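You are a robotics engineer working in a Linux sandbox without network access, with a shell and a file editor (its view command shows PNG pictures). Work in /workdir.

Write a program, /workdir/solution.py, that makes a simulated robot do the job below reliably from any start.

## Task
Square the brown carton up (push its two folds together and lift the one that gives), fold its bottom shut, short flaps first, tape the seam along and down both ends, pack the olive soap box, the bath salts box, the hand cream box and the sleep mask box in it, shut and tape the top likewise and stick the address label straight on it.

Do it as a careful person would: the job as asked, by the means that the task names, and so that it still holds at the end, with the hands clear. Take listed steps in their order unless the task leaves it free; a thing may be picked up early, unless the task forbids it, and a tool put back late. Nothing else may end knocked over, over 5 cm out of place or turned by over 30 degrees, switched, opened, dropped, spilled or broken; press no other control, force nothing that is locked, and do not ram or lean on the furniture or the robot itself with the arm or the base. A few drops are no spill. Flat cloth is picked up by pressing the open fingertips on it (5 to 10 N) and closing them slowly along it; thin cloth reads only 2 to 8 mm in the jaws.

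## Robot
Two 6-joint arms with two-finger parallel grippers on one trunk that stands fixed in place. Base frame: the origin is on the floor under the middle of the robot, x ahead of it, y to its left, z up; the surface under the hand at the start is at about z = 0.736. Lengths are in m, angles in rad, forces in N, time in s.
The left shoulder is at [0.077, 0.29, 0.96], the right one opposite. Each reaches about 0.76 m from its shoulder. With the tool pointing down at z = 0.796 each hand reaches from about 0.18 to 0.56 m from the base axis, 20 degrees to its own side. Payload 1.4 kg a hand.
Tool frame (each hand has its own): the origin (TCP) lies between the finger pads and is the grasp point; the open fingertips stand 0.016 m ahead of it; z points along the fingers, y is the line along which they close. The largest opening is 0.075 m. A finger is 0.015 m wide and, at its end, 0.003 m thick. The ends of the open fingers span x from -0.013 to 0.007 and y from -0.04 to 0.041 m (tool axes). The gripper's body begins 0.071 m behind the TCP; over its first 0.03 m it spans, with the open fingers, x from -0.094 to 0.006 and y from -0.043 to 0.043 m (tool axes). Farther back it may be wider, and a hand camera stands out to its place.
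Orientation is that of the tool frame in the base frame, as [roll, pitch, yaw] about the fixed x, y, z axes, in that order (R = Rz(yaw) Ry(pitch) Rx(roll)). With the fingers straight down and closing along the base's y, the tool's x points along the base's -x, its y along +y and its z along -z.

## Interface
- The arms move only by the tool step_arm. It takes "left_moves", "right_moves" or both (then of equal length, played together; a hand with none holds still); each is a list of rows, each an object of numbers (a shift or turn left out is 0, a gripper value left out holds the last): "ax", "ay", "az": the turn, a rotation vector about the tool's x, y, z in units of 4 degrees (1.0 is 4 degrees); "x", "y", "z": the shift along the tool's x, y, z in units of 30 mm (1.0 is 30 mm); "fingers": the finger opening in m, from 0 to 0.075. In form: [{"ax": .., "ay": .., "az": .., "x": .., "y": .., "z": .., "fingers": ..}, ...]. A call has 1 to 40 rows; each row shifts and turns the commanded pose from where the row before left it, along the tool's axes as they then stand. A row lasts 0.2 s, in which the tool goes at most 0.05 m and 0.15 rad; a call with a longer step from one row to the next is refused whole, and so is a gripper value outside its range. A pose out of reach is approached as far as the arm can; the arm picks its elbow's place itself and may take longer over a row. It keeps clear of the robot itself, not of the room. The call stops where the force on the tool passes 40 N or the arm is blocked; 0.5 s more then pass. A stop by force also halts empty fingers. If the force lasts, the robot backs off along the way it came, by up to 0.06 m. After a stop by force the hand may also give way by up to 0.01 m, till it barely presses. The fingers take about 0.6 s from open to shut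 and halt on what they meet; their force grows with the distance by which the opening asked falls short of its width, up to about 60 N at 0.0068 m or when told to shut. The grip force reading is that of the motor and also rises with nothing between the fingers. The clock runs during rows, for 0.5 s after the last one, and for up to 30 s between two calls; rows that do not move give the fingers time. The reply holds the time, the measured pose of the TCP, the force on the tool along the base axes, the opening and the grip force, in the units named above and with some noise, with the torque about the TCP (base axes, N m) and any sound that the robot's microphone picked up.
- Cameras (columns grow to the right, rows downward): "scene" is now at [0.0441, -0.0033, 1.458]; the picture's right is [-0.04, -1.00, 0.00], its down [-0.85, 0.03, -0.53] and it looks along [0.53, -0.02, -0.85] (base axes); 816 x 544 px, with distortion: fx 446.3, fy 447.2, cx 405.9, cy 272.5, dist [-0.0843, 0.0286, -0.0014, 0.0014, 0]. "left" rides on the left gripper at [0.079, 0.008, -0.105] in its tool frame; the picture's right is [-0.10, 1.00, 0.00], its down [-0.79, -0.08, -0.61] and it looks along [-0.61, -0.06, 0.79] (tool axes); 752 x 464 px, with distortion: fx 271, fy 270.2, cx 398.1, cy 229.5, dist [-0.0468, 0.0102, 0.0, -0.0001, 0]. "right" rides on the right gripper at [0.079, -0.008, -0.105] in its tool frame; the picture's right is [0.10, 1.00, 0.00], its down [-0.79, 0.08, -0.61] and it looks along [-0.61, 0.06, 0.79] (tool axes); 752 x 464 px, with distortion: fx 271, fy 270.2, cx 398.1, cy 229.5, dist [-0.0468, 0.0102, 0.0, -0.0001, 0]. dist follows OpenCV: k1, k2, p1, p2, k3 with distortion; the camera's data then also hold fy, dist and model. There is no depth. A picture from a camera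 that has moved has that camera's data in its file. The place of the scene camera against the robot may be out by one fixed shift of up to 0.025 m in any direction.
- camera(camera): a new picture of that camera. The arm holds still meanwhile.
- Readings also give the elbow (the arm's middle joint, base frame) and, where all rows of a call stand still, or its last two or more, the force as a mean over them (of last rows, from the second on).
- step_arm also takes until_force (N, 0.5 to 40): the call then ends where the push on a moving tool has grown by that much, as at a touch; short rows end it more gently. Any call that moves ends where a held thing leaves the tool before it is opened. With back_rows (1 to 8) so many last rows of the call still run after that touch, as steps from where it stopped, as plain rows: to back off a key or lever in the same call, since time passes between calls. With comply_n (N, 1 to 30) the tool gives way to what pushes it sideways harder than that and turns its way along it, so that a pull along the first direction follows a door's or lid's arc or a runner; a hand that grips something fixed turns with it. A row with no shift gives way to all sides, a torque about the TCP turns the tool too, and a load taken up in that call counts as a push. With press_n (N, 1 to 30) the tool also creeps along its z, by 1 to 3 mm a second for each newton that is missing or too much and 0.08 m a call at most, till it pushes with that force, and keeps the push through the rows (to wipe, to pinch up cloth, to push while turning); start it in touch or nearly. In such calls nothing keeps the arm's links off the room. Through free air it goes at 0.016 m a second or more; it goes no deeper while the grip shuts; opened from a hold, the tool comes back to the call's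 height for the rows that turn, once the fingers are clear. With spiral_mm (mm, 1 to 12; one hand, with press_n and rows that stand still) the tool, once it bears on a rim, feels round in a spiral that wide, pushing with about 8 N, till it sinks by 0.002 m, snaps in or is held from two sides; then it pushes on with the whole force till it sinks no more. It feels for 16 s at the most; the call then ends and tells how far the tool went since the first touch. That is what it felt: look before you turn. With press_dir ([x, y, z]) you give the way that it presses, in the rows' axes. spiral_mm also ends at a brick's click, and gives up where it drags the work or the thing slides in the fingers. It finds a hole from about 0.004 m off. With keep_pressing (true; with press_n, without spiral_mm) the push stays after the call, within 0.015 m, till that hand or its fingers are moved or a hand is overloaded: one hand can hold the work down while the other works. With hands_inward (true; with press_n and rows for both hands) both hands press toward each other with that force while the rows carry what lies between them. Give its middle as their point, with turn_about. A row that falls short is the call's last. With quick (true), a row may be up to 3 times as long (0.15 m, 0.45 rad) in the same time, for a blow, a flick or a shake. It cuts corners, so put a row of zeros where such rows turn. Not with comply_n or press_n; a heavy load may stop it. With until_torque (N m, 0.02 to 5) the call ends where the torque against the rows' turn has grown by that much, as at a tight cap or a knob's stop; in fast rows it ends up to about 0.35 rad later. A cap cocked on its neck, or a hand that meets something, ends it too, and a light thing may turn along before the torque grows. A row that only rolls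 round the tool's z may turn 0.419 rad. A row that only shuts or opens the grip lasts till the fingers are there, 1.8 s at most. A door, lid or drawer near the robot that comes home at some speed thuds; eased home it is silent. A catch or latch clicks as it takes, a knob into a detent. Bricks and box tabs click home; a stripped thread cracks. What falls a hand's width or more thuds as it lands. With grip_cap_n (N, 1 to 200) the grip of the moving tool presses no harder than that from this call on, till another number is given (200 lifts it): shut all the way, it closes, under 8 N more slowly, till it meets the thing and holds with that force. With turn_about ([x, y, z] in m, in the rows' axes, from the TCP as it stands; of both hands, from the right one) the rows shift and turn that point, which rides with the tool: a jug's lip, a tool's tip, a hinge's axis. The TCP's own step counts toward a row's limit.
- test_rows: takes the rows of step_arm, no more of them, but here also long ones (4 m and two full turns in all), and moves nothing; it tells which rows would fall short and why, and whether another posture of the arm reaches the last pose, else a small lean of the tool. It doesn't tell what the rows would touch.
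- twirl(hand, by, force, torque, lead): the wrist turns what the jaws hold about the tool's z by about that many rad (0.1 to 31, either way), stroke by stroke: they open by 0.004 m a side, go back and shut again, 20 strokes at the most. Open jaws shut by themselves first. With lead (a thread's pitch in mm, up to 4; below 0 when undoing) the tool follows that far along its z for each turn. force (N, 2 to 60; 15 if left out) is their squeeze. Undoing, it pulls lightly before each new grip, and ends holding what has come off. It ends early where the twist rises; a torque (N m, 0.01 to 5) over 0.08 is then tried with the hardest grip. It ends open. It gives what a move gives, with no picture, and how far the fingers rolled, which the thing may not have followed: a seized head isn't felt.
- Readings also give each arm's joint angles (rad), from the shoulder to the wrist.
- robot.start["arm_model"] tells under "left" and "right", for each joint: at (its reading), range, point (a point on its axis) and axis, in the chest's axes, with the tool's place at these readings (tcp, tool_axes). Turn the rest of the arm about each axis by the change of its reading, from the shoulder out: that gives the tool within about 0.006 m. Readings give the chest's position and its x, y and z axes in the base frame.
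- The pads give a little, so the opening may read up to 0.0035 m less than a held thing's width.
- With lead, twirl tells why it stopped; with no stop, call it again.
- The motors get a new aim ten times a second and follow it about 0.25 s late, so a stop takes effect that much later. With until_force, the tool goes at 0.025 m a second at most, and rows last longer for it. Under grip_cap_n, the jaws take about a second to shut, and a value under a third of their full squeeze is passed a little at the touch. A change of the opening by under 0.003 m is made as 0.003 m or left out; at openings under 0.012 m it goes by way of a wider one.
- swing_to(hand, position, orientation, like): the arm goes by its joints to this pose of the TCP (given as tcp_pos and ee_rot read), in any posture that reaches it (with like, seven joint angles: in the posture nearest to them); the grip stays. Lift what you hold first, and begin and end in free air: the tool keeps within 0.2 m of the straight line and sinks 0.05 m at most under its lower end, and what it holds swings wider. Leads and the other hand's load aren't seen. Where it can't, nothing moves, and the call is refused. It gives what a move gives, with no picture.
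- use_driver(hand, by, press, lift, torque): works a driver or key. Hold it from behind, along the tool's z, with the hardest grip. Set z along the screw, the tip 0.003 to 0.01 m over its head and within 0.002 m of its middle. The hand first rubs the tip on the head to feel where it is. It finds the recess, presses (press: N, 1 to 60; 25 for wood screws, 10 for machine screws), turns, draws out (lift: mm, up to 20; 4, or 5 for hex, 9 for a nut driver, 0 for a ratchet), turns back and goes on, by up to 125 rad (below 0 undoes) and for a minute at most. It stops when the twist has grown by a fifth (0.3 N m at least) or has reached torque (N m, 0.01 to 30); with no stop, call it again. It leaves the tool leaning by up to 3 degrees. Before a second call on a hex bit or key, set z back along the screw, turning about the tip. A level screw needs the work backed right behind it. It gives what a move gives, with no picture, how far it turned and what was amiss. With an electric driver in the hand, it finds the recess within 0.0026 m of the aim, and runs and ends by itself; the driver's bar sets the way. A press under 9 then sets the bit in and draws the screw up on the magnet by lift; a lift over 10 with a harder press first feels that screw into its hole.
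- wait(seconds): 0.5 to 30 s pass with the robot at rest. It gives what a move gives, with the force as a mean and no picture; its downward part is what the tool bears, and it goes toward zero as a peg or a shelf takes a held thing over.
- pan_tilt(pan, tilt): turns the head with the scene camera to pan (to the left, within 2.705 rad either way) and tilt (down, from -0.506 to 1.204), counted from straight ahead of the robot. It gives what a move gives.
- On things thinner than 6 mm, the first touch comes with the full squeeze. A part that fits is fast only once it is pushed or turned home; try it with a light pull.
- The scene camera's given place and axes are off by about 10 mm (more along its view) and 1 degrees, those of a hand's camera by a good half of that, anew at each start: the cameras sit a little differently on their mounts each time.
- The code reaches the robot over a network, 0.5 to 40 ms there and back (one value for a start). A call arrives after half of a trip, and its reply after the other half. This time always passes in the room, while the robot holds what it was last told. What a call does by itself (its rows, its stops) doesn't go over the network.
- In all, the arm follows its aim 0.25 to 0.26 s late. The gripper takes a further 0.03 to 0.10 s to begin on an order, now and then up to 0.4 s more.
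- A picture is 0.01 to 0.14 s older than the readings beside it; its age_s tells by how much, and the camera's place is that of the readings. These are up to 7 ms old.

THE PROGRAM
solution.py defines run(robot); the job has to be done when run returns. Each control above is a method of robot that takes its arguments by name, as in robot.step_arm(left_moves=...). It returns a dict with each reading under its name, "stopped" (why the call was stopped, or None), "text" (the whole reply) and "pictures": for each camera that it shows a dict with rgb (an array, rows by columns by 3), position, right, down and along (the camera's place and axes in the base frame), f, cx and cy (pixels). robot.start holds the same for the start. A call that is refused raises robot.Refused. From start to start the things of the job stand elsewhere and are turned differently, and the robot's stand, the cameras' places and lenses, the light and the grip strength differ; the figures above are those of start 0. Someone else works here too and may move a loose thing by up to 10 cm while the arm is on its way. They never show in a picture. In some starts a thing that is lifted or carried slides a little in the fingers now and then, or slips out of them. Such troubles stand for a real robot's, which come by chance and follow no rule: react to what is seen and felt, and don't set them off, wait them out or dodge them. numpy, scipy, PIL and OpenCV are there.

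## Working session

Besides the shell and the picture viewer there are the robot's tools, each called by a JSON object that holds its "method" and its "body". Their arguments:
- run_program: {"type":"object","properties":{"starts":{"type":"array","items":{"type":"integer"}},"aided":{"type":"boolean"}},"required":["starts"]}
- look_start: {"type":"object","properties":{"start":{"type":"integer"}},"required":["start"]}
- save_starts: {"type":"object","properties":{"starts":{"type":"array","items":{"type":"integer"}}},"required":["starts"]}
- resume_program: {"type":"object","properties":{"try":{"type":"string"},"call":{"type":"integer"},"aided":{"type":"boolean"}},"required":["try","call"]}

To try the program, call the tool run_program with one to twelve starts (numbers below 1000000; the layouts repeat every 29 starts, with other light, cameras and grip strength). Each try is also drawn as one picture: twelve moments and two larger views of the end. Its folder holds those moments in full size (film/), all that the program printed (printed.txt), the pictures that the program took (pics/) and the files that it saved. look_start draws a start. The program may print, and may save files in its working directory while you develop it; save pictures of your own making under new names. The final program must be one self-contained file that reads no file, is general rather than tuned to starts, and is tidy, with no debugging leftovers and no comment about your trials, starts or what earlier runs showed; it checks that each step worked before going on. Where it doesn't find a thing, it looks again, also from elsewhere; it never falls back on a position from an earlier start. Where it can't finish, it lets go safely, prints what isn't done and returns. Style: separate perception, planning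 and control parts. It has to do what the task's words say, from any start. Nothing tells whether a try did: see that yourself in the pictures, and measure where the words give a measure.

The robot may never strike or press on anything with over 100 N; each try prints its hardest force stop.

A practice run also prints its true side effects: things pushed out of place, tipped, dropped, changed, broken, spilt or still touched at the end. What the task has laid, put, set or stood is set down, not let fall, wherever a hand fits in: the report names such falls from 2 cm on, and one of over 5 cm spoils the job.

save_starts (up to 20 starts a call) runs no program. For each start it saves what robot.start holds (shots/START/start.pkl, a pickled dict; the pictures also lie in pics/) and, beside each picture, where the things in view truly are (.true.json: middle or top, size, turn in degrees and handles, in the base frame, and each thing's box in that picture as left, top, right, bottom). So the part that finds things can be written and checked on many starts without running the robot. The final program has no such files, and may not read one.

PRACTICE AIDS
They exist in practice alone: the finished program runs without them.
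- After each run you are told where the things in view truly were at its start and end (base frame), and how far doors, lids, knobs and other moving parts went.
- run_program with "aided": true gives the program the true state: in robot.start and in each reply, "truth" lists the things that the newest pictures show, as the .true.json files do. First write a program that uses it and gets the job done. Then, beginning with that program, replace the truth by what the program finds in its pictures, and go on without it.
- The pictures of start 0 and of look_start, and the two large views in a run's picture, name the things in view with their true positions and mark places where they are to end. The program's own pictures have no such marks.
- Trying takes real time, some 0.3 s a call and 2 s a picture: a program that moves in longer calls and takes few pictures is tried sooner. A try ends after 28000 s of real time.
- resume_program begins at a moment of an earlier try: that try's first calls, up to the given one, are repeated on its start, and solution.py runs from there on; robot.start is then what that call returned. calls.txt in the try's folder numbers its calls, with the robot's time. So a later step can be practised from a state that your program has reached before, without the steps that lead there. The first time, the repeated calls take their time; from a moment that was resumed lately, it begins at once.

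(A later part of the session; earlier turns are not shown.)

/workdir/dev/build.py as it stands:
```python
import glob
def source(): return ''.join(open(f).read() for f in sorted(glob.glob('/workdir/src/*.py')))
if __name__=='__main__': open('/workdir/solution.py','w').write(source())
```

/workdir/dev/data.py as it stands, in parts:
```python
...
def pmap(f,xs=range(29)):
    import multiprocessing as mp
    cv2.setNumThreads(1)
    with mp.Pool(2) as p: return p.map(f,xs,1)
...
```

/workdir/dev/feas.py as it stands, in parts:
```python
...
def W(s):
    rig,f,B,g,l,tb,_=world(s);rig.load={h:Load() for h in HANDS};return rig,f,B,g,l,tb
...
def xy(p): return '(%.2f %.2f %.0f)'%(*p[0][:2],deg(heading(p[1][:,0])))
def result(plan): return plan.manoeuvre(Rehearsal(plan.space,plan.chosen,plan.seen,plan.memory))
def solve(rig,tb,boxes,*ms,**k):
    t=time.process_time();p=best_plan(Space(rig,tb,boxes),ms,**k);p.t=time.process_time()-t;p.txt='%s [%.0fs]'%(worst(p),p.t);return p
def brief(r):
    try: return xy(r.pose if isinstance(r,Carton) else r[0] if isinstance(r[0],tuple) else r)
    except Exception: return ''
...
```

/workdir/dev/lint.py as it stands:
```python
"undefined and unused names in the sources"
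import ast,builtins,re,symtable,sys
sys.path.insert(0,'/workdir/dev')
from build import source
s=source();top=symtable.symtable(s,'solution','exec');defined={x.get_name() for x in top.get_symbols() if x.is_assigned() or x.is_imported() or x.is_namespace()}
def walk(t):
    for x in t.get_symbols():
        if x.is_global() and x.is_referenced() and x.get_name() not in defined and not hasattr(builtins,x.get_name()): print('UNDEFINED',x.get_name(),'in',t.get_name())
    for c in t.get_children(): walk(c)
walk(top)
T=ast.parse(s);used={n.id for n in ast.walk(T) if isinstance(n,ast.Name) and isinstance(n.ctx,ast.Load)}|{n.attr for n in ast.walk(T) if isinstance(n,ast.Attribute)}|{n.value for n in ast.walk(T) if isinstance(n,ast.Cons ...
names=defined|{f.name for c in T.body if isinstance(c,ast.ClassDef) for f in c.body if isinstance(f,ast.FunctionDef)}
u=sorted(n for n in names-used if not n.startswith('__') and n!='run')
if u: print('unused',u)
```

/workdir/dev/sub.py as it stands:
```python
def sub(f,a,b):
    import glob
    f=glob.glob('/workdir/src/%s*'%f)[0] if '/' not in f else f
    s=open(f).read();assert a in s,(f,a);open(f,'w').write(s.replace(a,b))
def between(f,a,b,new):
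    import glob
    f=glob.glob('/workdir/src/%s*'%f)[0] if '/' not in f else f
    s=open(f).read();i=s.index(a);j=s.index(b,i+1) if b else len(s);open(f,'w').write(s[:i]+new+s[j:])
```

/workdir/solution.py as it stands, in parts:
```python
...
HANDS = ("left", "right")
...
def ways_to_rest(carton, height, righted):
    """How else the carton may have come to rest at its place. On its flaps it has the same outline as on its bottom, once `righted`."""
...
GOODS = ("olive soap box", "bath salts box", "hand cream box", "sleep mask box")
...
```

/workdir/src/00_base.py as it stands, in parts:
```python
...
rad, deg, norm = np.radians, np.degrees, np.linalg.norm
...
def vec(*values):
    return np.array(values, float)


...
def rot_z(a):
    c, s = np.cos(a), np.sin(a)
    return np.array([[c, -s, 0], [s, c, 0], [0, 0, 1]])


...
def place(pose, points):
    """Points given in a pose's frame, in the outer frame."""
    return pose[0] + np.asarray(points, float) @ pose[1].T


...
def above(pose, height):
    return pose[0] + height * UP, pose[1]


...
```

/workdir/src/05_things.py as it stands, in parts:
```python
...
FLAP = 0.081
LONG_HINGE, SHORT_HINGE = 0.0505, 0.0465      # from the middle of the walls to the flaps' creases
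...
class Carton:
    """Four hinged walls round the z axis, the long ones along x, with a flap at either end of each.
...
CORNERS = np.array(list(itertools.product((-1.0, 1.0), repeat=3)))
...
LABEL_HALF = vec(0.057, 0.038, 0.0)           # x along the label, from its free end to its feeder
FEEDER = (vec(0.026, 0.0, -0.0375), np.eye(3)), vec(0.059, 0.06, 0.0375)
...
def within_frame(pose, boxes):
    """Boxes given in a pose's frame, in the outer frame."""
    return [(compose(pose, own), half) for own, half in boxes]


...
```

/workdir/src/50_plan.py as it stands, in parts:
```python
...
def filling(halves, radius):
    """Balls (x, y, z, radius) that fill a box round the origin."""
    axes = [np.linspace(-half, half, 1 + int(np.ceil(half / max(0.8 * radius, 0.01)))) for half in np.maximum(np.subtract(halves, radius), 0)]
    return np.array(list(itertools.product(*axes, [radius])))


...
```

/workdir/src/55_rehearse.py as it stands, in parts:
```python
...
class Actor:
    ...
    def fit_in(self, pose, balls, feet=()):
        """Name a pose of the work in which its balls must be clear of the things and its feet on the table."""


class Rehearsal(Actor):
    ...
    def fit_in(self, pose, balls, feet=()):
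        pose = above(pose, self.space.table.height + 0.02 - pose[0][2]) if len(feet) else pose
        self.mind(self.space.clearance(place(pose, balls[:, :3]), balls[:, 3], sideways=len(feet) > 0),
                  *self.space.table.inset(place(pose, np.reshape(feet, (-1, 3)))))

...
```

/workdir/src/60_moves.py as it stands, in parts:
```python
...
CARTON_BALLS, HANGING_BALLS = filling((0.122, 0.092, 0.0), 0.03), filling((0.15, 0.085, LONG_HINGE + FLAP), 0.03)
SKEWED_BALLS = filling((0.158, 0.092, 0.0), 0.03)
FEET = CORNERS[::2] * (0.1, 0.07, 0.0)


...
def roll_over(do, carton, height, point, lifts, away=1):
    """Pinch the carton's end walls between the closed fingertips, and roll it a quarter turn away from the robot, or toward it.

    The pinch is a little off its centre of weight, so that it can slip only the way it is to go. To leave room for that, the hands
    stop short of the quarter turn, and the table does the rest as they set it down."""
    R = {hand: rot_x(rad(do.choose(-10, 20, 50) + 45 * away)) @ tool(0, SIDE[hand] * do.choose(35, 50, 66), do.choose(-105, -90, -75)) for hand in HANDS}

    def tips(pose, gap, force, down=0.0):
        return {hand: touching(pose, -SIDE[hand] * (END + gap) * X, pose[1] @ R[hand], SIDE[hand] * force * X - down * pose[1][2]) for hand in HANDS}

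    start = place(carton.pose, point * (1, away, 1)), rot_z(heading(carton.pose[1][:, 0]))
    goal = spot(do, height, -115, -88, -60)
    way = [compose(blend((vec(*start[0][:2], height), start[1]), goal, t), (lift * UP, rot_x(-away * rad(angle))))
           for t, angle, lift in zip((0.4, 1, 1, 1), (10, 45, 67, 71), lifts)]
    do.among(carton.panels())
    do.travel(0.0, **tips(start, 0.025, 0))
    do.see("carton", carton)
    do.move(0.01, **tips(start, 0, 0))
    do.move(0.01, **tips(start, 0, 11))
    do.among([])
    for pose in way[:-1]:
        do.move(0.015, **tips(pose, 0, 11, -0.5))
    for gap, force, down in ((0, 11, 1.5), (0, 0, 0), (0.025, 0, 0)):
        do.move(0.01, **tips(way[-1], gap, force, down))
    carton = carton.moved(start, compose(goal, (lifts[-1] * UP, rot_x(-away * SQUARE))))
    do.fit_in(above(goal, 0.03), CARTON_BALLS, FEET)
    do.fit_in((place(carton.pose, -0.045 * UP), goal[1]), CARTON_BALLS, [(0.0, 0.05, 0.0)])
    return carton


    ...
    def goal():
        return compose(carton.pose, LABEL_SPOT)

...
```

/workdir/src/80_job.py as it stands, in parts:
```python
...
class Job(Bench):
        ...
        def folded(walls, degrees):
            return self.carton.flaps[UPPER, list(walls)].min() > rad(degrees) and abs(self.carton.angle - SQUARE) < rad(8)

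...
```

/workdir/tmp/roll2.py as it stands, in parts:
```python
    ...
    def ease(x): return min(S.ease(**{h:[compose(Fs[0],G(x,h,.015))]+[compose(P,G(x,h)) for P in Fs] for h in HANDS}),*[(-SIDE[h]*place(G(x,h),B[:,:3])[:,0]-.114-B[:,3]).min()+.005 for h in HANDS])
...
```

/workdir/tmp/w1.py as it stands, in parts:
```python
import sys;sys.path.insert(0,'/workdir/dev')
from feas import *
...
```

```bash
cd /workdir; cat > tmp/e.py <<'E'
import sys;sys.path.insert(0,'/workdir/dev')
from sub import *
sub('60','FEET = CORNERS[::2] * (0.1, 0.07, 0.0)\n','LEADING_BALLS = filling((0.125, 0.03, 0.0), 0.02)      # round the edge that swings out ahead of the carton as it is rolled over\nFEET = CORNERS[::2] * (0.1, 0.07, 0.0)\n')
sub('60','    do.fit_in(above(goal, 0.03), CARTON_BALLS, FEET)\n','    do.fit_in(above(goal, 0.03), CARTON_BALLS, FEET)\n    do.fit_in((place(goal, away * 0.086 * Y), goal[1]), LEADING_BALLS, [-away * 0.03 * Y])\n')
E
python3 tmp/e.py; sed -n 7,13p src/60_moves.py; grep -n "TIGHT.*=" src/*.py | head -2
cat > tmp/x5.py <<'E'
import sys;sys.path.insert(0,'/workdir/tmp')
from w1 import *
NEW=sol.LEADING_BALLS.copy();OLD=np.array([(0,-.086,0,.01)])
def one(s):
    rig,f,B,g,l,tb=W(s);H=tb.height;boxes=within_frame(l,[FEEDER])+[(l,LABEL_HALF)]
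    c=Carton((vec(.40,-.19,H+LONG_HINGE+FLAP),rot_z(rad(-82)))).folded(range(4),90);o='%2d label %s'%(s,xy(l))
    for b in (OLD,NEW):
        sol.LEADING_BALLS=b;p=solve(rig,tb,boxes,partial(lay_down,carton=c,height=H),attempts=1);r=result(p)
        o+=' | %.1f %s %s'%(1000*p.ease(),brief(r),p.txt)
    print(o,flush=True)
L=sorted(range(29),key=lambda s:norm(W(s)[4][0][:2]-(.45,-.17)));print(L,flush=True)
pmap(one,L)
E
OMP_NUM_THREADS=1 timeout 170 python3 tmp/x5.py; pkill -f tmp/x5.py
```

```text
FLAT_BALLS = filling(FLAT_HALF + 0.002, 0.025)
CARTON_BALLS, HANGING_BALLS = filling((0.122, 0.092, 0.0), 0.03), filling((0.15, 0.085, LONG_HINGE + FLAP), 0.03)
SKEWED_BALLS = filling((0.158, 0.092, 0.0), 0.03)
LEADING_BALLS = filling((0.125, 0.03, 0.0), 0.02)      # round the edge that swings out ahead of the carton as it is rolled over
FEET = CORNERS[::2] * (0.1, 0.07, 0.0)

src/55_rehearse.py:10:ROOMY, TIGHT, HOPELESS = 0.012, 0.004, -0.035     # the room that is aimed at, that which will do, and that which is given up
src/55_rehearse.py:200:def best_plan(space, manoeuvres, attempts=1, wanted=TIGHT, hints=()):
[17, 9, 28, 25, 3, 27, 4, 8, 0, 6, 1, 20, 19, 7, 14, 26, 18, 23, 10, 16, 12, 15, 24, 11, 13, 22, 5, 2, 21]
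 9 label (0.57 -0.02 19) | 11.8 (0.42 -0.15 -90) 12 roll_over:591 fit [1s] | 11.7 (0.40 -0.17 -90) 12 roll_over:587 r.J4 [1s]
17 label (0.57 -0.05 -15) | 11.5 (0.42 -0.14 -90) 12 roll_over:584 r.J5 [1s] | 11.6 (0.39 -0.15 -87) 12 roll_over:592 fit [2s]
28 label (0.59 -0.01 -7) | 11.7 (0.42 -0.14 -90) 12 roll_over:584 r.J5 [1s] | 11.8 (0.43 -0.17 -93) 12 roll_over:584 r.J5 [1s]
25 label (0.59 0.00 -10) | 11.9 (0.43 -0.15 -89) 12 roll_over:584 r.J5 [1s] | 11.9 (0.43 -0.16 -89) 12 roll_over:584 r.J5 [1s]
 3 label (0.63 -0.04 7) | 12.1 (0.43 -0.16 -88) 12 roll_over:587 r.J4 [1s] | 12.1 (0.43 -0.16 -88) 12 roll_over:587 r.J4 [1s]
 4 label (0.58 0.03 4) | 11.7 (0.42 -0.15 -89) 12 roll_over:584 r.J5 [1s] | 11.7 (0.42 -0.15 -89) 12 roll_over:584 r.J5 [1s]
27 label (0.55 0.05 -28) | 11.4 (0.43 -0.13 -92) 11 roll_over:584 r.J5 [1s] | 11.4 (0.42 -0.14 -92) 11 roll_over:584 r.J5 [1s]
 8 label (0.58 0.04 -20) | 11.9 (0.44 -0.15 -89) 12 roll_over:584 r.J5 [1s] | 11.9 (0.44 -0.15 -89) 12 roll_over:584 r.J5 [1s]
 0 label (0.61 0.04 -16) | 11.6 (0.43 -0.16 -89) 12 roll_over:584 r.J5 [1s] | 11.6 (0.43 -0.16 -89) 12 roll_over:584 r.J5 [1s]
 1 label (0.56 0.07 -30) | 11.4 (0.43 -0.15 -89) 11 roll_over:584 r.J5 [0s] | 11.4 (0.43 -0.15 -89) 11 roll_over:584 r.J5 [0s]
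20 label (0.58 0.07 -3) | 11.4 (0.43 -0.15 -89) 11 roll_over:584 r.J5 [0s] | 11.4 (0.43 -0.15 -89) 11 roll_over:584 r.J5 [0s]
 6 label (0.65 -0.00 21) | 11.7 (0.42 -0.15 -91) 12 roll_over:584 r.J5 [1s] | 11.7 (0.42 -0.15 -91) 12 roll_over:584 r.J5 [1s]
19 label (0.56 0.08 -6) | 9.1 (0.42 -0.14 -91) 9 roll_over:584 r.J5 [1s] | 9.1 (0.42 -0.14 -91) 9 roll_over:584 r.J5 [1s]
 7 label (0.45 0.11 -2) | 11.9 (0.43 -0.15 -89) 12 roll_over:584 r.J5 [1s] | 11.9 (0.43 -0.15 -89) 12 roll_over:584 r.J5 [1s]
14 label (0.61 0.07 -0) | 11.6 (0.43 -0.16 -89) 12 roll_over:584 r.J5 [1s] | 11.6 (0.43 -0.16 -89) 12 roll_over:584 r.J5 [1s]
26 label (0.59 0.09 -9) | 11.7 (0.43 -0.15 -88) 12 roll_over:584 r.J5 [1s] | 11.7 (0.43 -0.15 -88) 12 roll_over:584 r.J5 [1s]
18 label (0.65 0.05 -4) | 11.8 (0.43 -0.15 -91) 12 roll_over:584 r.J5 [1s] | 11.8 (0.43 -0.15 -91) 12 roll_over:584 r.J5 [1s]
23 label (0.61 0.08 1) | 11.5 (0.42 -0.14 -90) 11 roll_over:584 r.J5 [1s] | 11.5 (0.42 -0.14 -90) 11 roll_over:584 r.J5 [1s]
10 label (0.70 -0.00 13) | 10.9 (0.45 -0.16 -93) 11 roll_over:584 r.J5 [1s] | 10.9 (0.45 -0.16 -93) 11 roll_over:584 r.J5 [1s]
16 label (0.69 0.01 3) | 11.4 (0.44 -0.15 -93) 11 roll_over:589 r.J4 [1s] | 11.4 (0.44 -0.15 -93) 11 roll_over:589 r.J4 [1s]
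12 label (0.73 -0.00 -26) | 11.9 (0.46 -0.17 -94) 12 roll_over:584 r.J5 [1s] | 11.9 (0.46 -0.17 -94) 12 roll_over:584 r.J5 [1s]
15 label (0.70 0.04 16) | 11.5 (0.46 -0.17 -94) 11 roll_over:584 r.J5 [1s] | 11.5 (0.46 -0.17 -94) 11 roll_over:584 r.J5 [1s]
11 label (0.66 0.11 2) | 11.2 (0.45 -0.13 -90) 11 roll_over:584 r.J5 [1s] | 11.2 (0.45 -0.13 -90) 11 roll_over:584 r.J5 [1s]
24 label (0.60 0.14 -1) | 11.4 (0.41 -0.14 -92) 11 roll_over:584 r.J5 [2s] | 11.4 (0.41 -0.14 -92) 11 roll_over:584 r.J5 [2s]
13 label (0.56 0.17 12) | 11.6 (0.43 -0.14 -90) 12 roll_over:584 r.J5 [1s] | 11.6 (0.43 -0.14 -90) 12 roll_over:584 r.J5 [1s]
22 label (0.61 0.17 -10) | 9.5 (0.42 -0.13 -91) 9 roll_over:584 r.J5 [1s] | 9.5 (0.42 -0.13 -91) 9 roll_over:584 r.J5 [1s]
 5 label (0.66 0.14 7) | 11.6 (0.44 -0.16 -90) 12 roll_over:589 r.J4 [1s] | 11.6 (0.44 -0.16 -90) 12 roll_over:589 r.J4 [1s]
21 label (0.64 0.24 -12) | 11.8 (0.43 -0.16 -89) 12 roll_over:584 r.J5 [0s] | 11.8 (0.43 -0.16 -89) 12 roll_over:584 r.J5 [0s]
 2 label (0.65 0.17 -21) | 11.1 (0.48 -0.10 -90) 11 roll_over:584 r.J5 [2s] | 11.1 (0.48 -0.10 -90) 11 roll_over:584 r.J5 [2s]
```

```bash
cd /workdir; cat > tmp/x6.py <<'E'
import sys;sys.path.insert(0,'/workdir/tmp')
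from w1 import *
NEW=sol.LEADING_BALLS.copy();OLD=np.array([(0,-.086,0,.01)])
def one(s):
    rig,f,B,g,l,tb=W(s);H=tb.height;boxes=within_frame(l,[FEEDER])+[(l,LABEL_HALF)]
    c=Carton((vec(.396,-.167,H+LONG_HINGE+FLAP),rot_z(rad(-91)))).folded(range(4),90);c=ways_to_rest(c,H,False)[0];o='%2d'%s
    halves=[B[n][1] for n in GOODS]
    if s==17: boxes+=[B[n] for n in GOODS[1:]]
    for b in (OLD,NEW):
        sol.LEADING_BALLS=b;p=solve(rig,tb,boxes,*(partial(set_upright,carton=c,height=H,following=partial(try_packing,halves=halves,hand=h)) for h in HANDS),attempts=1);r=result(p)
        o+=' | %.1f own %.1f %s %s'%(1000*p.ease(),1000*p.ease(with_following=False),brief(r),p.txt)
    print(o,flush=True)
pmap(one,[17,9,28,25,27,3])
E
OMP_NUM_THREADS=1 timeout 100 python3 tmp/x6.py; pkill -f tmp/x6.py; python3 dev/build.py; python3 dev/lint.py; diff solution.py keep/solution_134.py; python3 -c "import solution"; ls runs | sed 's/.*start//' | sort -nu | awk '$1>300' | tr '\n' ' '; df -h /workdir | tail -1
```

```text
17 | 7.0 own 9.8 (0.39 -0.24 -92) 7 put_box:699 r.work [8s] | 6.2 own 7.9 (0.38 -0.22 -85) 6 put_box:694 r.work [8s]
 9 | 4.0 own 11.0 (0.43 -0.22 -90) 4 put_box:699 r.work [8s] | 4.3 own 9.7 (0.40 -0.20 -86) 4 try_packing:726 fit [7s]
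28 | 4.9 own 10.7 (0.44 -0.22 -96) 5 put_box:694 r.work [6s] | 4.3 own 10.5 (0.43 -0.21 -90) 4 put_box:699 r.work [8s]
27 | 4.8 own 9.5 (0.42 -0.22 -97) 5 put_box:694 r.work [7s] | 4.8 own 9.5 (0.42 -0.22 -97) 5 put_box:694 r.work [6s]
25 | 2.0 own 12.1 (0.39 -0.06 -111) 2 put_box:694 l.work, 2 put_box:696 l.work [20s] | 0.9 own 9.8 (0.42 -0.19 -99) 1 put_box:694 r.work, 1 put_box:696 r.work [17s]
 3 | 2.3 own 13.8 (0.42 -0.21 -98) 2 put_box:694 r.work, 2 put_box:696 r.work [16s] | 2.3 own 13.8 (0.42 -0.21 -98) 2 put_box:694 r.work, 2 put_box:696 r.work [16s]
1893d1892
< LEADING_BALLS = filling((0.125, 0.03, 0.0), 0.02)      # round the edge that swings out ahead of the carton as it is rolled over
2474d2472
<     do.fit_in((place(goal, away * 0.086 * Y), goal[1]), LEADING_BALLS, [-away * 0.03 * Y])
301 302 303 304 305 306 307 308 309 310 311 312 313 314 315 316 317 318 319 320 321 322 323 324 325 326 327 328 329 330 331 332 333 334 335 336 337 338 339 340 341 342 343 344 345 350 361 390 419 448 477 506 1005 1006 1008 1009 1010 1011 1012 1013 1014 1016 1017 1019 1020 1021 1022 1023 1024 1025 1026 1027 1028 1029 1030 1031 1032 1033 1034 1035 1036 1037 1038 1039 1040 1041 1042 1043 1047 1062 1089 /dev/vda        252G   16G   66G  20% /
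```

```bash
cd /workdir; cp solution.py keep/solution_136.py; cp -r src keep/src_136; pgrep -fa "tmp/x" | grep -v pgrep
```

```text
(no output)
```

{"method": "run_program", "body": {"starts": [346,347,348,349,351,352,353,354,355,356,357,365]}}

```text
start 346: the program ran to its end; ended at 1464 s after 799 calls; force stops 0; side effects: none; picture: runs/136_start346/film.png
truly, at the start (base frame, m): brown carton middle [0.491, -0.218, 0.735], turned -114.0 degrees; olive soap box middle [0.293, 0.009, 0.75], turned -36.0 degrees; brown carton inside top [0.45, -0.2, 0.817], turned -114.0 degrees; bath salts box middle [0.297, 0.198, 0.755], turned 178.0 degrees; hand cream box middle [0.438, 0.024, 0.75], turned -84.0 degrees; sleep mask box middle [0.428, 0.132, 0.747], turned 9.0 degrees; address label middle [0.547, 0.047, 0.809], turned -119.0 degrees; brown carton front bottom flap middle [0.407, -0.181, 0.735], turned to 0.0 degrees (shut 90.0, open 0.0); brown carton left bottom flap middle [0.422, -0.155, 0.742], turned to 0.0 degrees (shut 90.0, open 0.0); brown carton back bottom flap middle [0.343, -0.328, 0.745], turned to 0.0 degrees (shut 90.0, open 0.0); twine spool middle [0.396, 0.257, 0.779], turned -91.0 degrees; brown carton left wall middle [0.503, -0.19, 0.742], turned to 2.0 degrees (shut 90.0, open 0.0); brown carton right bottom flap middle [0.335, -0.357, 0.738], turned to -0.0 degrees (shut 90.0, open 0.0); brown carton back wall middle [0.427, -0.364, 0.745], turned to 178.0 degrees (shut 90.0, open 0.0); brown carton left top flap middle [0.583, -0.225, 0.742], turned to 0.0 degrees (shut 90.0, open 0.0); brown carton front top flap middle [0.574, -0.254, 0.735], turned to 0.0 degrees (shut 90.0, open 0.0)
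truly, at the end (base frame, m): brown carton middle [0.48, -0.116, 0.786], turned -62.0 degrees; address label middle [0.381, -0.171, 0.838], turned -153.0 degrees; red tape gun middle [0.512, -0.597, 0.762], turned 0.0 degrees; brown carton right top flap middle [0.44, -0.217, 0.833], turned to 90.0 degrees (shut 90.0, open 0.0); brown carton right wall middle [0.459, -0.253, 0.786], turned to 89.6 degrees (shut 90.0, open 0.0); brown carton back top flap middle [0.371, -0.174, 0.836], turned to 90.2 degrees (shut 90.0, open 0.0); brown carton back wall middle [0.335, -0.193, 0.786], turned to 90.4 degrees (shut 90.0, open 0.0); note pad middle [0.361, -0.812, 0.739], turned -99.0 degrees; brown carton front top flap middle [0.444, -0.135, 0.836], turned to 90.2 degrees (shut 90.0, open 0.0); twine spool middle [0.396, 0.257, 0.779], turned -91.0 degrees
truly, parts that move: brown carton front bottom flap turns from 90 (shut) to 0 (open) degrees: 0 at the start, -3.9 to 90.3 on the way, 90 at the end; brown carton left bottom flap turns from 90 (shut) to 0 (open) degrees: 0 at the start, -46.6 to 132.9 on the way, 89.7 at the end; brown carton back bottom flap turns from 90 (shut) to 0 (open) degrees: 0 at the start, -3.9 to 90.3 on the way, 90 at the end; brown carton left wall turns from 90 (shut) to 0 (open) degrees: 2 at the start, 2 to 129.2 on the way, 89.6 at the end; brown carton right bottom flap turns from 90 (shut) to 0 (open) degrees: -0 at the start, -5.3 to 130.5 on the way, 89.7 at the end; brown carton back wall turns from 90 (shut) to 0 (open) degrees: 178 at the start, 50.8 to 178 on the way, 90.4 at the end; brown carton left top flap turns from 90 (shut) to 0 (open) degrees: 0 at the start, -0.9 to 132.7 on the way, 90 at the end; brown carton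 front top flap turns from 90 (shut) to 0 (open) degrees: 0 at the start, -0.6 to 90.3 on the way, 90.2 at the end
All done.

start 347: the program ran to its end; ended at 1485 s after 794 calls; force stops 1, the hardest at 40 N; side effects: none; picture: runs/136_start347/film.png
truly, at the start (base frame, m): brown carton middle [0.471, -0.213, 0.744], turned -80.0 degrees; olive soap box middle [0.5, 0.076, 0.758], turned 79.0 degrees; brown carton inside top [0.427, -0.22, 0.826], turned -80.0 degrees; bath salts box middle [0.37, -0.016, 0.763], turned -117.0 degrees; hand cream box middle [0.474, -0.027, 0.758], turned 146.0 degrees; sleep mask box middle [0.72, 0.098, 0.756], turned 148.0 degrees; address label middle [0.595, -0.009, 0.818], turned -97.0 degrees; brown carton left bottom flap middle [0.379, -0.198, 0.751], turned to 0.0 degrees (shut 90.0, open 0.0); brown carton front bottom flap middle [0.381, -0.228, 0.744], turned to 0.0 degrees (shut 90.0, open 0.0); brown carton left wall middle [0.466, -0.183, 0.751], turned to 2.0 degrees (shut 90.0, open 0.0); brown carton back bottom flap middle [0.407, -0.386, 0.754], turned to 0.0 degrees (shut 90.0, open 0.0); brown carton left top flap middle [0.552, -0.168, 0.751], turned to 0.0 degrees (shut 90.0, open 0.0); brown carton front top flap middle [0.561, -0.198, 0.744], turned to 0.0 degrees (shut 90.0, open 0.0); twine spool middle [0.508, 0.288, 0.789], turned -95.0 degrees; brown carton back wall middle [0.497, -0.37, 0.754], turned to 178.0 degrees (shut 90.0, open 0.0); brown carton back top flap middle [0.588, -0.355, 0.754], turned to 0.0 degrees (shut 90.0, open 0.0)
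truly, at the end (base frame, m): brown carton middle [0.474, -0.218, 0.795], turned -82.0 degrees; address label middle [0.367, -0.231, 0.848], turned -171.0 degrees; brown carton right top flap middle [0.402, -0.3, 0.842], turned to 90.0 degrees (shut 90.0, open 0.0); brown carton right wall middle [0.408, -0.341, 0.795], turned to 89.0 degrees (shut 90.0, open 0.0); red tape gun middle [0.517, -0.556, 0.771], turned 17.0 degrees; brown carton back top flap middle [0.352, -0.236, 0.845], turned to 90.3 degrees (shut 90.0, open 0.0); brown carton front top flap middle [0.434, -0.223, 0.845], turned to 90.2 degrees (shut 90.0, open 0.0); brown carton back wall middle [0.312, -0.242, 0.795], turned to 91.0 degrees (shut 90.0, open 0.0); note pad middle [0.414, -0.778, 0.748], turned -103.0 degrees; brown carton left top flap middle [0.384, -0.159, 0.842], turned to 90.0 degrees (shut 90.0, open 0.0)
truly, parts that move: brown carton left bottom flap turns from 90 (shut) to 0 (open) degrees: 0 at the start, -38.2 to 124.9 on the way, 89.7 at the end; brown carton front bottom flap turns from 90 (shut) to 0 (open) degrees: 0 at the start, -8.8 to 90.3 on the way, 90 at the end; brown carton left wall turns from 90 (shut) to 0 (open) degrees: 2 at the start, 2 to 122.6 on the way, 89 at the end; brown carton back bottom flap turns from 90 (shut) to 0 (open) degrees: 0 at the start, -2.2 to 90.3 on the way, 90 at the end; brown carton left top flap turns from 90 (shut) to 0 (open) degrees: 0 at the start, -1.5 to 132.9 on the way, 90 at the end; brown carton front top flap turns from 90 (shut) to 0 (open) degrees: 0 at the start, -0.6 to 90.3 on the way, 90.2 at the end; brown carton back wall turns from 90 (shut) to 0 (open) degrees: 178 at the start, 57.4 to 178 on the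 way, 91 at the end; brown carton back top flap turns from 90 (shut) to 0 (open) degrees: 0 at the start, -2.7 to 90.3 on the way, 90.3 at the end
Trouble with packing the bath salts box: an arm was stopped: stopped in row 2 (left hand): the force on the tool passed its limit at 40 N (the readings are from after the stop); the commanded pose is now the measured one.
All done.

start 348: the program ran to its end; ended at 1363 s after 766 calls; force stops 0; side effects: none; picture: runs/136_start348/film.png
truly, at the start (base frame, m): brown carton middle [0.432, -0.17, 0.738], turned -104.0 degrees; olive soap box middle [0.35, 0.076, 0.752], turned 108.0 degrees; brown carton inside top [0.389, -0.159, 0.82], turned -104.0 degrees; bath salts box middle [0.347, 0.195, 0.757], turned -50.0 degrees; hand cream box middle [0.48, 0.068, 0.752], turned -93.0 degrees; sleep mask box middle [0.474, 0.229, 0.75], turned -176.0 degrees; address label middle [0.607, 0.041, 0.811], turned -107.0 degrees; brown carton left bottom flap middle [0.355, -0.119, 0.745], turned to 0.0 degrees (shut 90.0, open 0.0); brown carton front bottom flap middle [0.343, -0.148, 0.738], turned to 0.0 degrees (shut 90.0, open 0.0); brown carton back bottom flap middle [0.305, -0.303, 0.747], turned to 0.0 degrees (shut 90.0, open 0.0); brown carton left wall middle [0.439, -0.14, 0.745], turned to 2.0 degrees (shut 90.0, open 0.0); brown carton back wall middle [0.394, -0.325, 0.747], turned to 178.0 degrees (shut 90.0, open 0.0); twine spool middle [0.457, 0.327, 0.778], turned -95.0 degrees; brown carton left top flap middle [0.524, -0.161, 0.745], turned to 0.0 degrees (shut 90.0, open 0.0); brown carton front top flap middle [0.521, -0.192, 0.738], turned to 0.0 degrees (shut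 90.0, open 0.0); brown carton back top flap middle [0.482, -0.347, 0.747], turned to 0.0 degrees (shut 90.0, open 0.0)
truly, at the end (base frame, m): brown carton middle [0.48, -0.126, 0.788], turned -62.0 degrees; address label middle [0.382, -0.184, 0.841], turned -151.0 degrees; red tape gun middle [0.447, -0.529, 0.765], turned 13.0 degrees; brown carton right top flap middle [0.442, -0.229, 0.835], turned to 90.0 degrees (shut 90.0, open 0.0); brown carton right wall middle [0.462, -0.265, 0.789], turned to 89.1 degrees (shut 90.0, open 0.0); note pad middle [0.351, -0.738, 0.742], turned -103.0 degrees; brown carton back top flap middle [0.373, -0.187, 0.839], turned to 90.2 degrees (shut 90.0, open 0.0); brown carton back wall middle [0.337, -0.206, 0.789], turned to 90.9 degrees (shut 90.0, open 0.0); brown carton front top flap middle [0.444, -0.146, 0.839], turned to 90.2 degrees (shut 90.0, open 0.0); toilet roll middle [0.579, -0.768, 0.784], turned -65.0 degrees
truly, parts that move: brown carton left bottom flap turns from 90 (shut) to 0 (open) degrees: 0 at the start, -37.9 to 131.5 on the way, 89.7 at the end; brown carton front bottom flap turns from 90 (shut) to 0 (open) degrees: 0 at the start, -3.4 to 90.3 on the way, 90 at the end; brown carton back bottom flap turns from 90 (shut) to 0 (open) degrees: 0 at the start, -1.5 to 90.3 on the way, 90 at the end; brown carton left wall turns from 90 (shut) to 0 (open) degrees: 2 at the start, 2 to 131.1 on the way, 89.1 at the end; brown carton back wall turns from 90 (shut) to 0 (open) degrees: 178 at the start, 48.9 to 178 on the way, 90.9 at the end; brown carton left top flap turns from 90 (shut) to 0 (open) degrees: 0 at the start, -1.5 to 132 on the way, 90 at the end; brown carton front top flap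 turns from 90 (shut) to 0 (open) degrees: 0 at the start, -4.2 to 90.3 on the way, 90.2 at the end; brown carton back top flap turns from 90 (shut) to 0 (open) degrees: 0 at the start, -2.8 to 90.3 on the way, 90.2 at the end
Trouble with packing the bath salts box: the bath salts box is not where it was.
All done.

start 349: the program ran to its end; ended at 1315 s after 746 calls; force stops 0; side effects: none; picture: runs/136_start349/film.png
truly, at the start (base frame, m): brown carton middle [0.458, -0.155, 0.733], turned -73.0 degrees; olive soap box middle [0.402, 0.045, 0.746], turned -75.0 degrees; brown carton inside top [0.415, -0.168, 0.815], turned -73.0 degrees; bath salts box middle [0.312, 0.086, 0.75], turned -59.0 degrees; hand cream box middle [0.317, 0.202, 0.746], turned 105.0 degrees; sleep mask box middle [0.444, 0.127, 0.744], turned -176.0 degrees; address label middle [0.562, 0.077, 0.807], turned -121.0 degrees; brown carton left bottom flap middle [0.365, -0.152, 0.74], turned to 0.0 degrees (shut 90.0, open 0.0); brown carton front bottom flap middle [0.37, -0.182, 0.733], turned to 0.0 degrees (shut 90.0, open 0.0); brown carton left wall middle [0.449, -0.127, 0.74], turned to 2.0 degrees (shut 90.0, open 0.0); twine spool middle [0.411, 0.301, 0.776], turned -89.0 degrees; brown carton back bottom flap middle [0.417, -0.335, 0.743], turned to 0.0 degrees (shut 90.0, open 0.0); brown carton left top flap middle [0.533, -0.101, 0.74], turned to 0.0 degrees (shut 90.0, open 0.0); brown carton back wall middle [0.504, -0.308, 0.743], turned to 178.0 degrees (shut 90.0, open 0.0); brown carton front top flap middle [0.545, -0.129, 0.733], turned to 0.0 degrees (shut 90.0, open 0.0); brown carton back top flap middle [0.591, -0.282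, 0.743], turned to 0.0 degrees (shut 90.0, open 0.0)
truly, at the end (base frame, m): brown carton middle [0.512, -0.152, 0.784], turned -62.0 degrees; address label middle [0.413, -0.21, 0.836], turned -151.0 degrees; red tape gun middle [0.52, -0.51, 0.761], turned 27.0 degrees; brown carton right top flap middle [0.473, -0.254, 0.831], turned to 90.0 degrees (shut 90.0, open 0.0); brown carton back top flap middle [0.403, -0.211, 0.834], turned to 90.3 degrees (shut 90.0, open 0.0); brown carton right wall middle [0.493, -0.289, 0.784], turned to 89.8 degrees (shut 90.0, open 0.0); brown carton back wall middle [0.368, -0.23, 0.784], turned to 90.2 degrees (shut 90.0, open 0.0); note pad middle [0.414, -0.769, 0.738], turned -97.0 degrees; brown carton front top flap middle [0.476, -0.171, 0.834], turned to 90.2 degrees (shut 90.0, open 0.0); brown carton left top flap middle [0.406, -0.128, 0.831], turned to 90.0 degrees (shut 90.0, open 0.0)
truly, parts that move: brown carton left bottom flap turns from 90 (shut) to 0 (open) degrees: 0 at the start, -38.8 to 130 on the way, 89.7 at the end; brown carton front bottom flap turns from 90 (shut) to 0 (open) degrees: 0 at the start, -3.2 to 90.3 on the way, 90 at the end; brown carton left wall turns from 90 (shut) to 0 (open) degrees: 2 at the start, 2 to 135 on the way, 89.8 at the end; brown carton back bottom flap turns from 90 (shut) to 0 (open) degrees: 0 at the start, -1.4 to 90.3 on the way, 90 at the end; brown carton left top flap turns from 90 (shut) to 0 (open) degrees: 0 at the start, -0.3 to 131 on the way, 90 at the end; brown carton back wall turns from 90 (shut) to 0 (open) degrees: 178 at the start, 45 to 178 on the way, 90.2 at the end; brown carton front top flap turns from 90 (shut) to 0 (open)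 degrees: 0 at the start, -2.3 to 90.3 on the way, 90.2 at the end; brown carton back top flap turns from 90 (shut) to 0 (open) degrees: 0 at the start, -3.2 to 90.3 on the way, 90.3 at the end
Trouble with packing the olive soap box: an arm was stopped: stopped in row 4 (left hand): the held thing left the tool; the commanded pose is now the measured one.
All done.

start 351: the program ran to its end; ended at 1368 s after 778 calls; force stops 0; side effects: none; picture: runs/136_start351/film.png
truly, at the start (base frame, m): brown carton middle [0.402, -0.277, 0.737], turned -98.0 degrees; olive soap box middle [0.38, 0.002, 0.749], turned 7.0 degrees; brown carton inside top [0.358, -0.271, 0.819], turned -98.0 degrees; bath salts box middle [0.526, 0.123, 0.754], turned 6.0 degrees; hand cream box middle [0.365, -0.089, 0.749], turned 144.0 degrees; sleep mask box middle [0.411, 0.133, 0.748], turned 153.0 degrees; address label middle [0.631, -0.038, 0.81], turned -83.0 degrees; brown carton left bottom flap middle [0.32, -0.235, 0.744], turned to 0.0 degrees (shut 90.0, open 0.0); brown carton front bottom flap middle [0.312, -0.264, 0.737], turned to 0.0 degrees (shut 90.0, open 0.0); brown carton left wall middle [0.407, -0.247, 0.744], turned to 2.0 degrees (shut 90.0, open 0.0); brown carton back bottom flap middle [0.29, -0.423, 0.747], turned to 0.0 degrees (shut 90.0, open 0.0); brown carton left top flap middle [0.493, -0.259, 0.744], turned to 0.0 degrees (shut 90.0, open 0.0); brown carton front top flap middle [0.493, -0.289, 0.737], turned to 0.0 degrees (shut 90.0, open 0.0); brown carton back wall middle [0.381, -0.435, 0.747], turned to 178.0 degrees (shut 90.0, open 0.0); twine spool middle [0.481, 0.225, 0.777], turned -96.0 degrees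; brown carton back top flap middle [0.471, -0.448, 0.747], turned to 0.0 degrees (shut 90.0, open 0.0)
truly, at the end (base frame, m): brown carton middle [0.44, -0.194, 0.788], turned -85.0 degrees; address label middle [0.332, -0.207, 0.84], turned -173.0 degrees; brown carton right top flap middle [0.365, -0.274, 0.834], turned to 90.0 degrees (shut 90.0, open 0.0); brown carton right wall middle [0.369, -0.314, 0.788], turned to 89.2 degrees (shut 90.0, open 0.0); red tape gun middle [0.432, -0.631, 0.764], turned 4.0 degrees; brown carton back top flap middle [0.317, -0.208, 0.838], turned to 90.3 degrees (shut 90.0, open 0.0); brown carton front top flap middle [0.399, -0.198, 0.838], turned to 90.2 degrees (shut 90.0, open 0.0); brown carton back wall middle [0.277, -0.212, 0.788], turned to 90.8 degrees (shut 90.0, open 0.0); brown carton left top flap middle [0.352, -0.132, 0.834], turned to 90.0 degrees (shut 90.0, open 0.0); note pad middle [0.353, -0.838, 0.741], turned -104.0 degrees
truly, parts that move: brown carton left bottom flap turns from 90 (shut) to 0 (open) degrees: 0 at the start, -40.4 to 133.1 on the way, 89.7 at the end; brown carton front bottom flap turns from 90 (shut) to 0 (open) degrees: 0 at the start, -4 to 90.3 on the way, 90 at the end; brown carton left wall turns from 90 (shut) to 0 (open) degrees: 2 at the start, 2 to 131.9 on the way, 89.2 at the end; brown carton back bottom flap turns from 90 (shut) to 0 (open) degrees: 0 at the start, -1.4 to 90.3 on the way, 90 at the end; brown carton left top flap turns from 90 (shut) to 0 (open) degrees: 0 at the start, -0.3 to 140.1 on the way, 90 at the end; brown carton front top flap turns from 90 (shut) to 0 (open) degrees: 0 at the start, -2.5 to 90.3 on the way, 90.2 at the end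; brown carton back wall turns from 90 (shut) to 0 (open) degrees: 178 at the start, 48.1 to 178 on the way, 90.8 at the end; brown carton back top flap turns from 90 (shut) to 0 (open) degrees: 0 at the start, -2.4 to 90.3 on the way, 90.3 at the end
All done.

start 352: the program ran to its end; ended at 1624 s after 914 calls; force stops 0; side effects: none; picture: runs/136_start352/film.png
truly, at the start (base frame, m): brown carton middle [0.474, -0.181, 0.741], turned -88.0 degrees; olive soap box middle [0.349, -0.011, 0.755], turned 148.0 degrees; brown carton inside top [0.429, -0.182, 0.822], turned -88.0 degrees; bath salts box middle [0.313, 0.107, 0.76], turned 126.0 degrees; hand cream box middle [0.467, 0.001, 0.755], turned -37.0 degrees; sleep mask box middle [0.471, 0.157, 0.753], turned 58.0 degrees; address label middle [0.582, 0.032, 0.814], turned -88.0 degrees; twine spool middle [0.439, 0.278, 0.78], turned -88.0 degrees; brown carton left bottom flap middle [0.385, -0.154, 0.747], turned to 0.0 degrees (shut 90.0, open 0.0); brown carton front bottom flap middle [0.382, -0.184, 0.741], turned to 0.0 degrees (shut 90.0, open 0.0); brown carton back bottom flap middle [0.387, -0.344, 0.75], turned to 0.0 degrees (shut 90.0, open 0.0); brown carton left wall middle [0.473, -0.151, 0.747], turned to 2.0 degrees (shut 90.0, open 0.0); label feeder middle [0.608, 0.033, 0.776], turned -88.0 degrees; brown carton back wall middle [0.479, -0.341, 0.75], turned to 178.0 degrees (shut 90.0, open 0.0); brown carton left top flap middle [0.56, -0.148, 0.747], turned to 0.0 degrees (shut 90.0, open 0.0); brown carton front top flap middle [0.565, -0.178, 0.741], turned to 0.0 degrees (shut 90.0, open 0.0)
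truly, at the end (base frame, m): brown carton middle [0.51, -0.187, 0.791], turned -77.0 degrees; address label middle [0.399, -0.205, 0.844], turned -166.0 degrees; brown carton right top flap middle [0.446, -0.275, 0.838], turned to 89.9 degrees (shut 90.0, open 0.0); brown carton right wall middle [0.455, -0.315, 0.791], turned to 89.5 degrees (shut 90.0, open 0.0); red tape gun middle [0.512, -0.564, 0.768], turned 7.0 degrees; brown carton back top flap middle [0.39, -0.216, 0.842], turned to 90.2 degrees (shut 90.0, open 0.0); brown carton back wall middle [0.351, -0.225, 0.791], turned to 90.5 degrees (shut 90.0, open 0.0); brown carton front top flap middle [0.47, -0.196, 0.842], turned to 90.2 degrees (shut 90.0, open 0.0); note pad middle [0.463, -0.792, 0.745], turned -96.0 degrees; brown carton left top flap middle [0.415, -0.137, 0.838], turned to 89.9 degrees (shut 90.0, open 0.0)
truly, parts that move: brown carton left bottom flap turns from 90 (shut) to 0 (open) degrees: 0 at the start, -38.9 to 133.2 on the way, 89.7 at the end; brown carton front bottom flap turns from 90 (shut) to 0 (open) degrees: 0 at the start, -3.6 to 90.3 on the way, 90 at the end; brown carton back bottom flap turns from 90 (shut) to 0 (open) degrees: 0 at the start, -1.6 to 90.3 on the way, 90 at the end; brown carton left wall turns from 90 (shut) to 0 (open) degrees: 2 at the start, 2 to 132.5 on the way, 89.5 at the end; brown carton back wall turns from 90 (shut) to 0 (open) degrees: 178 at the start, 47.5 to 178 on the way, 90.5 at the end; brown carton left top flap turns from 90 (shut) to 0 (open) degrees: 0 at the start, -0.5 to 97.7 on the way, 89.9 at the end; brown carton front top flap turns from 90 (shut) to 0 (open) degrees: 0 at the start, -1 to 90.3 on the way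, 90.2 at the end; brown carton back top flap turns from 90 (shut) to 0 (open) degrees: 0 at the start, -3 to 90.3 on the way, 90.2 at the end
Trouble with packing the olive soap box: the olive soap box is not where it was.
Trouble with packing the olive soap box: an arm was stopped: stopped in row 5 (right hand): the held thing left the tool; the commanded pose is now the measured one.
Trouble with shutting and taping the top: an arm was stopped: stopped in row 5 (right hand): the held thing left the tool; the commanded pose is now the measured one.
All done.

start 353: the program ran to its end; ended at 1306 s after 694 calls; force stops 0; side effects: none; picture: runs/136_start353/film.png
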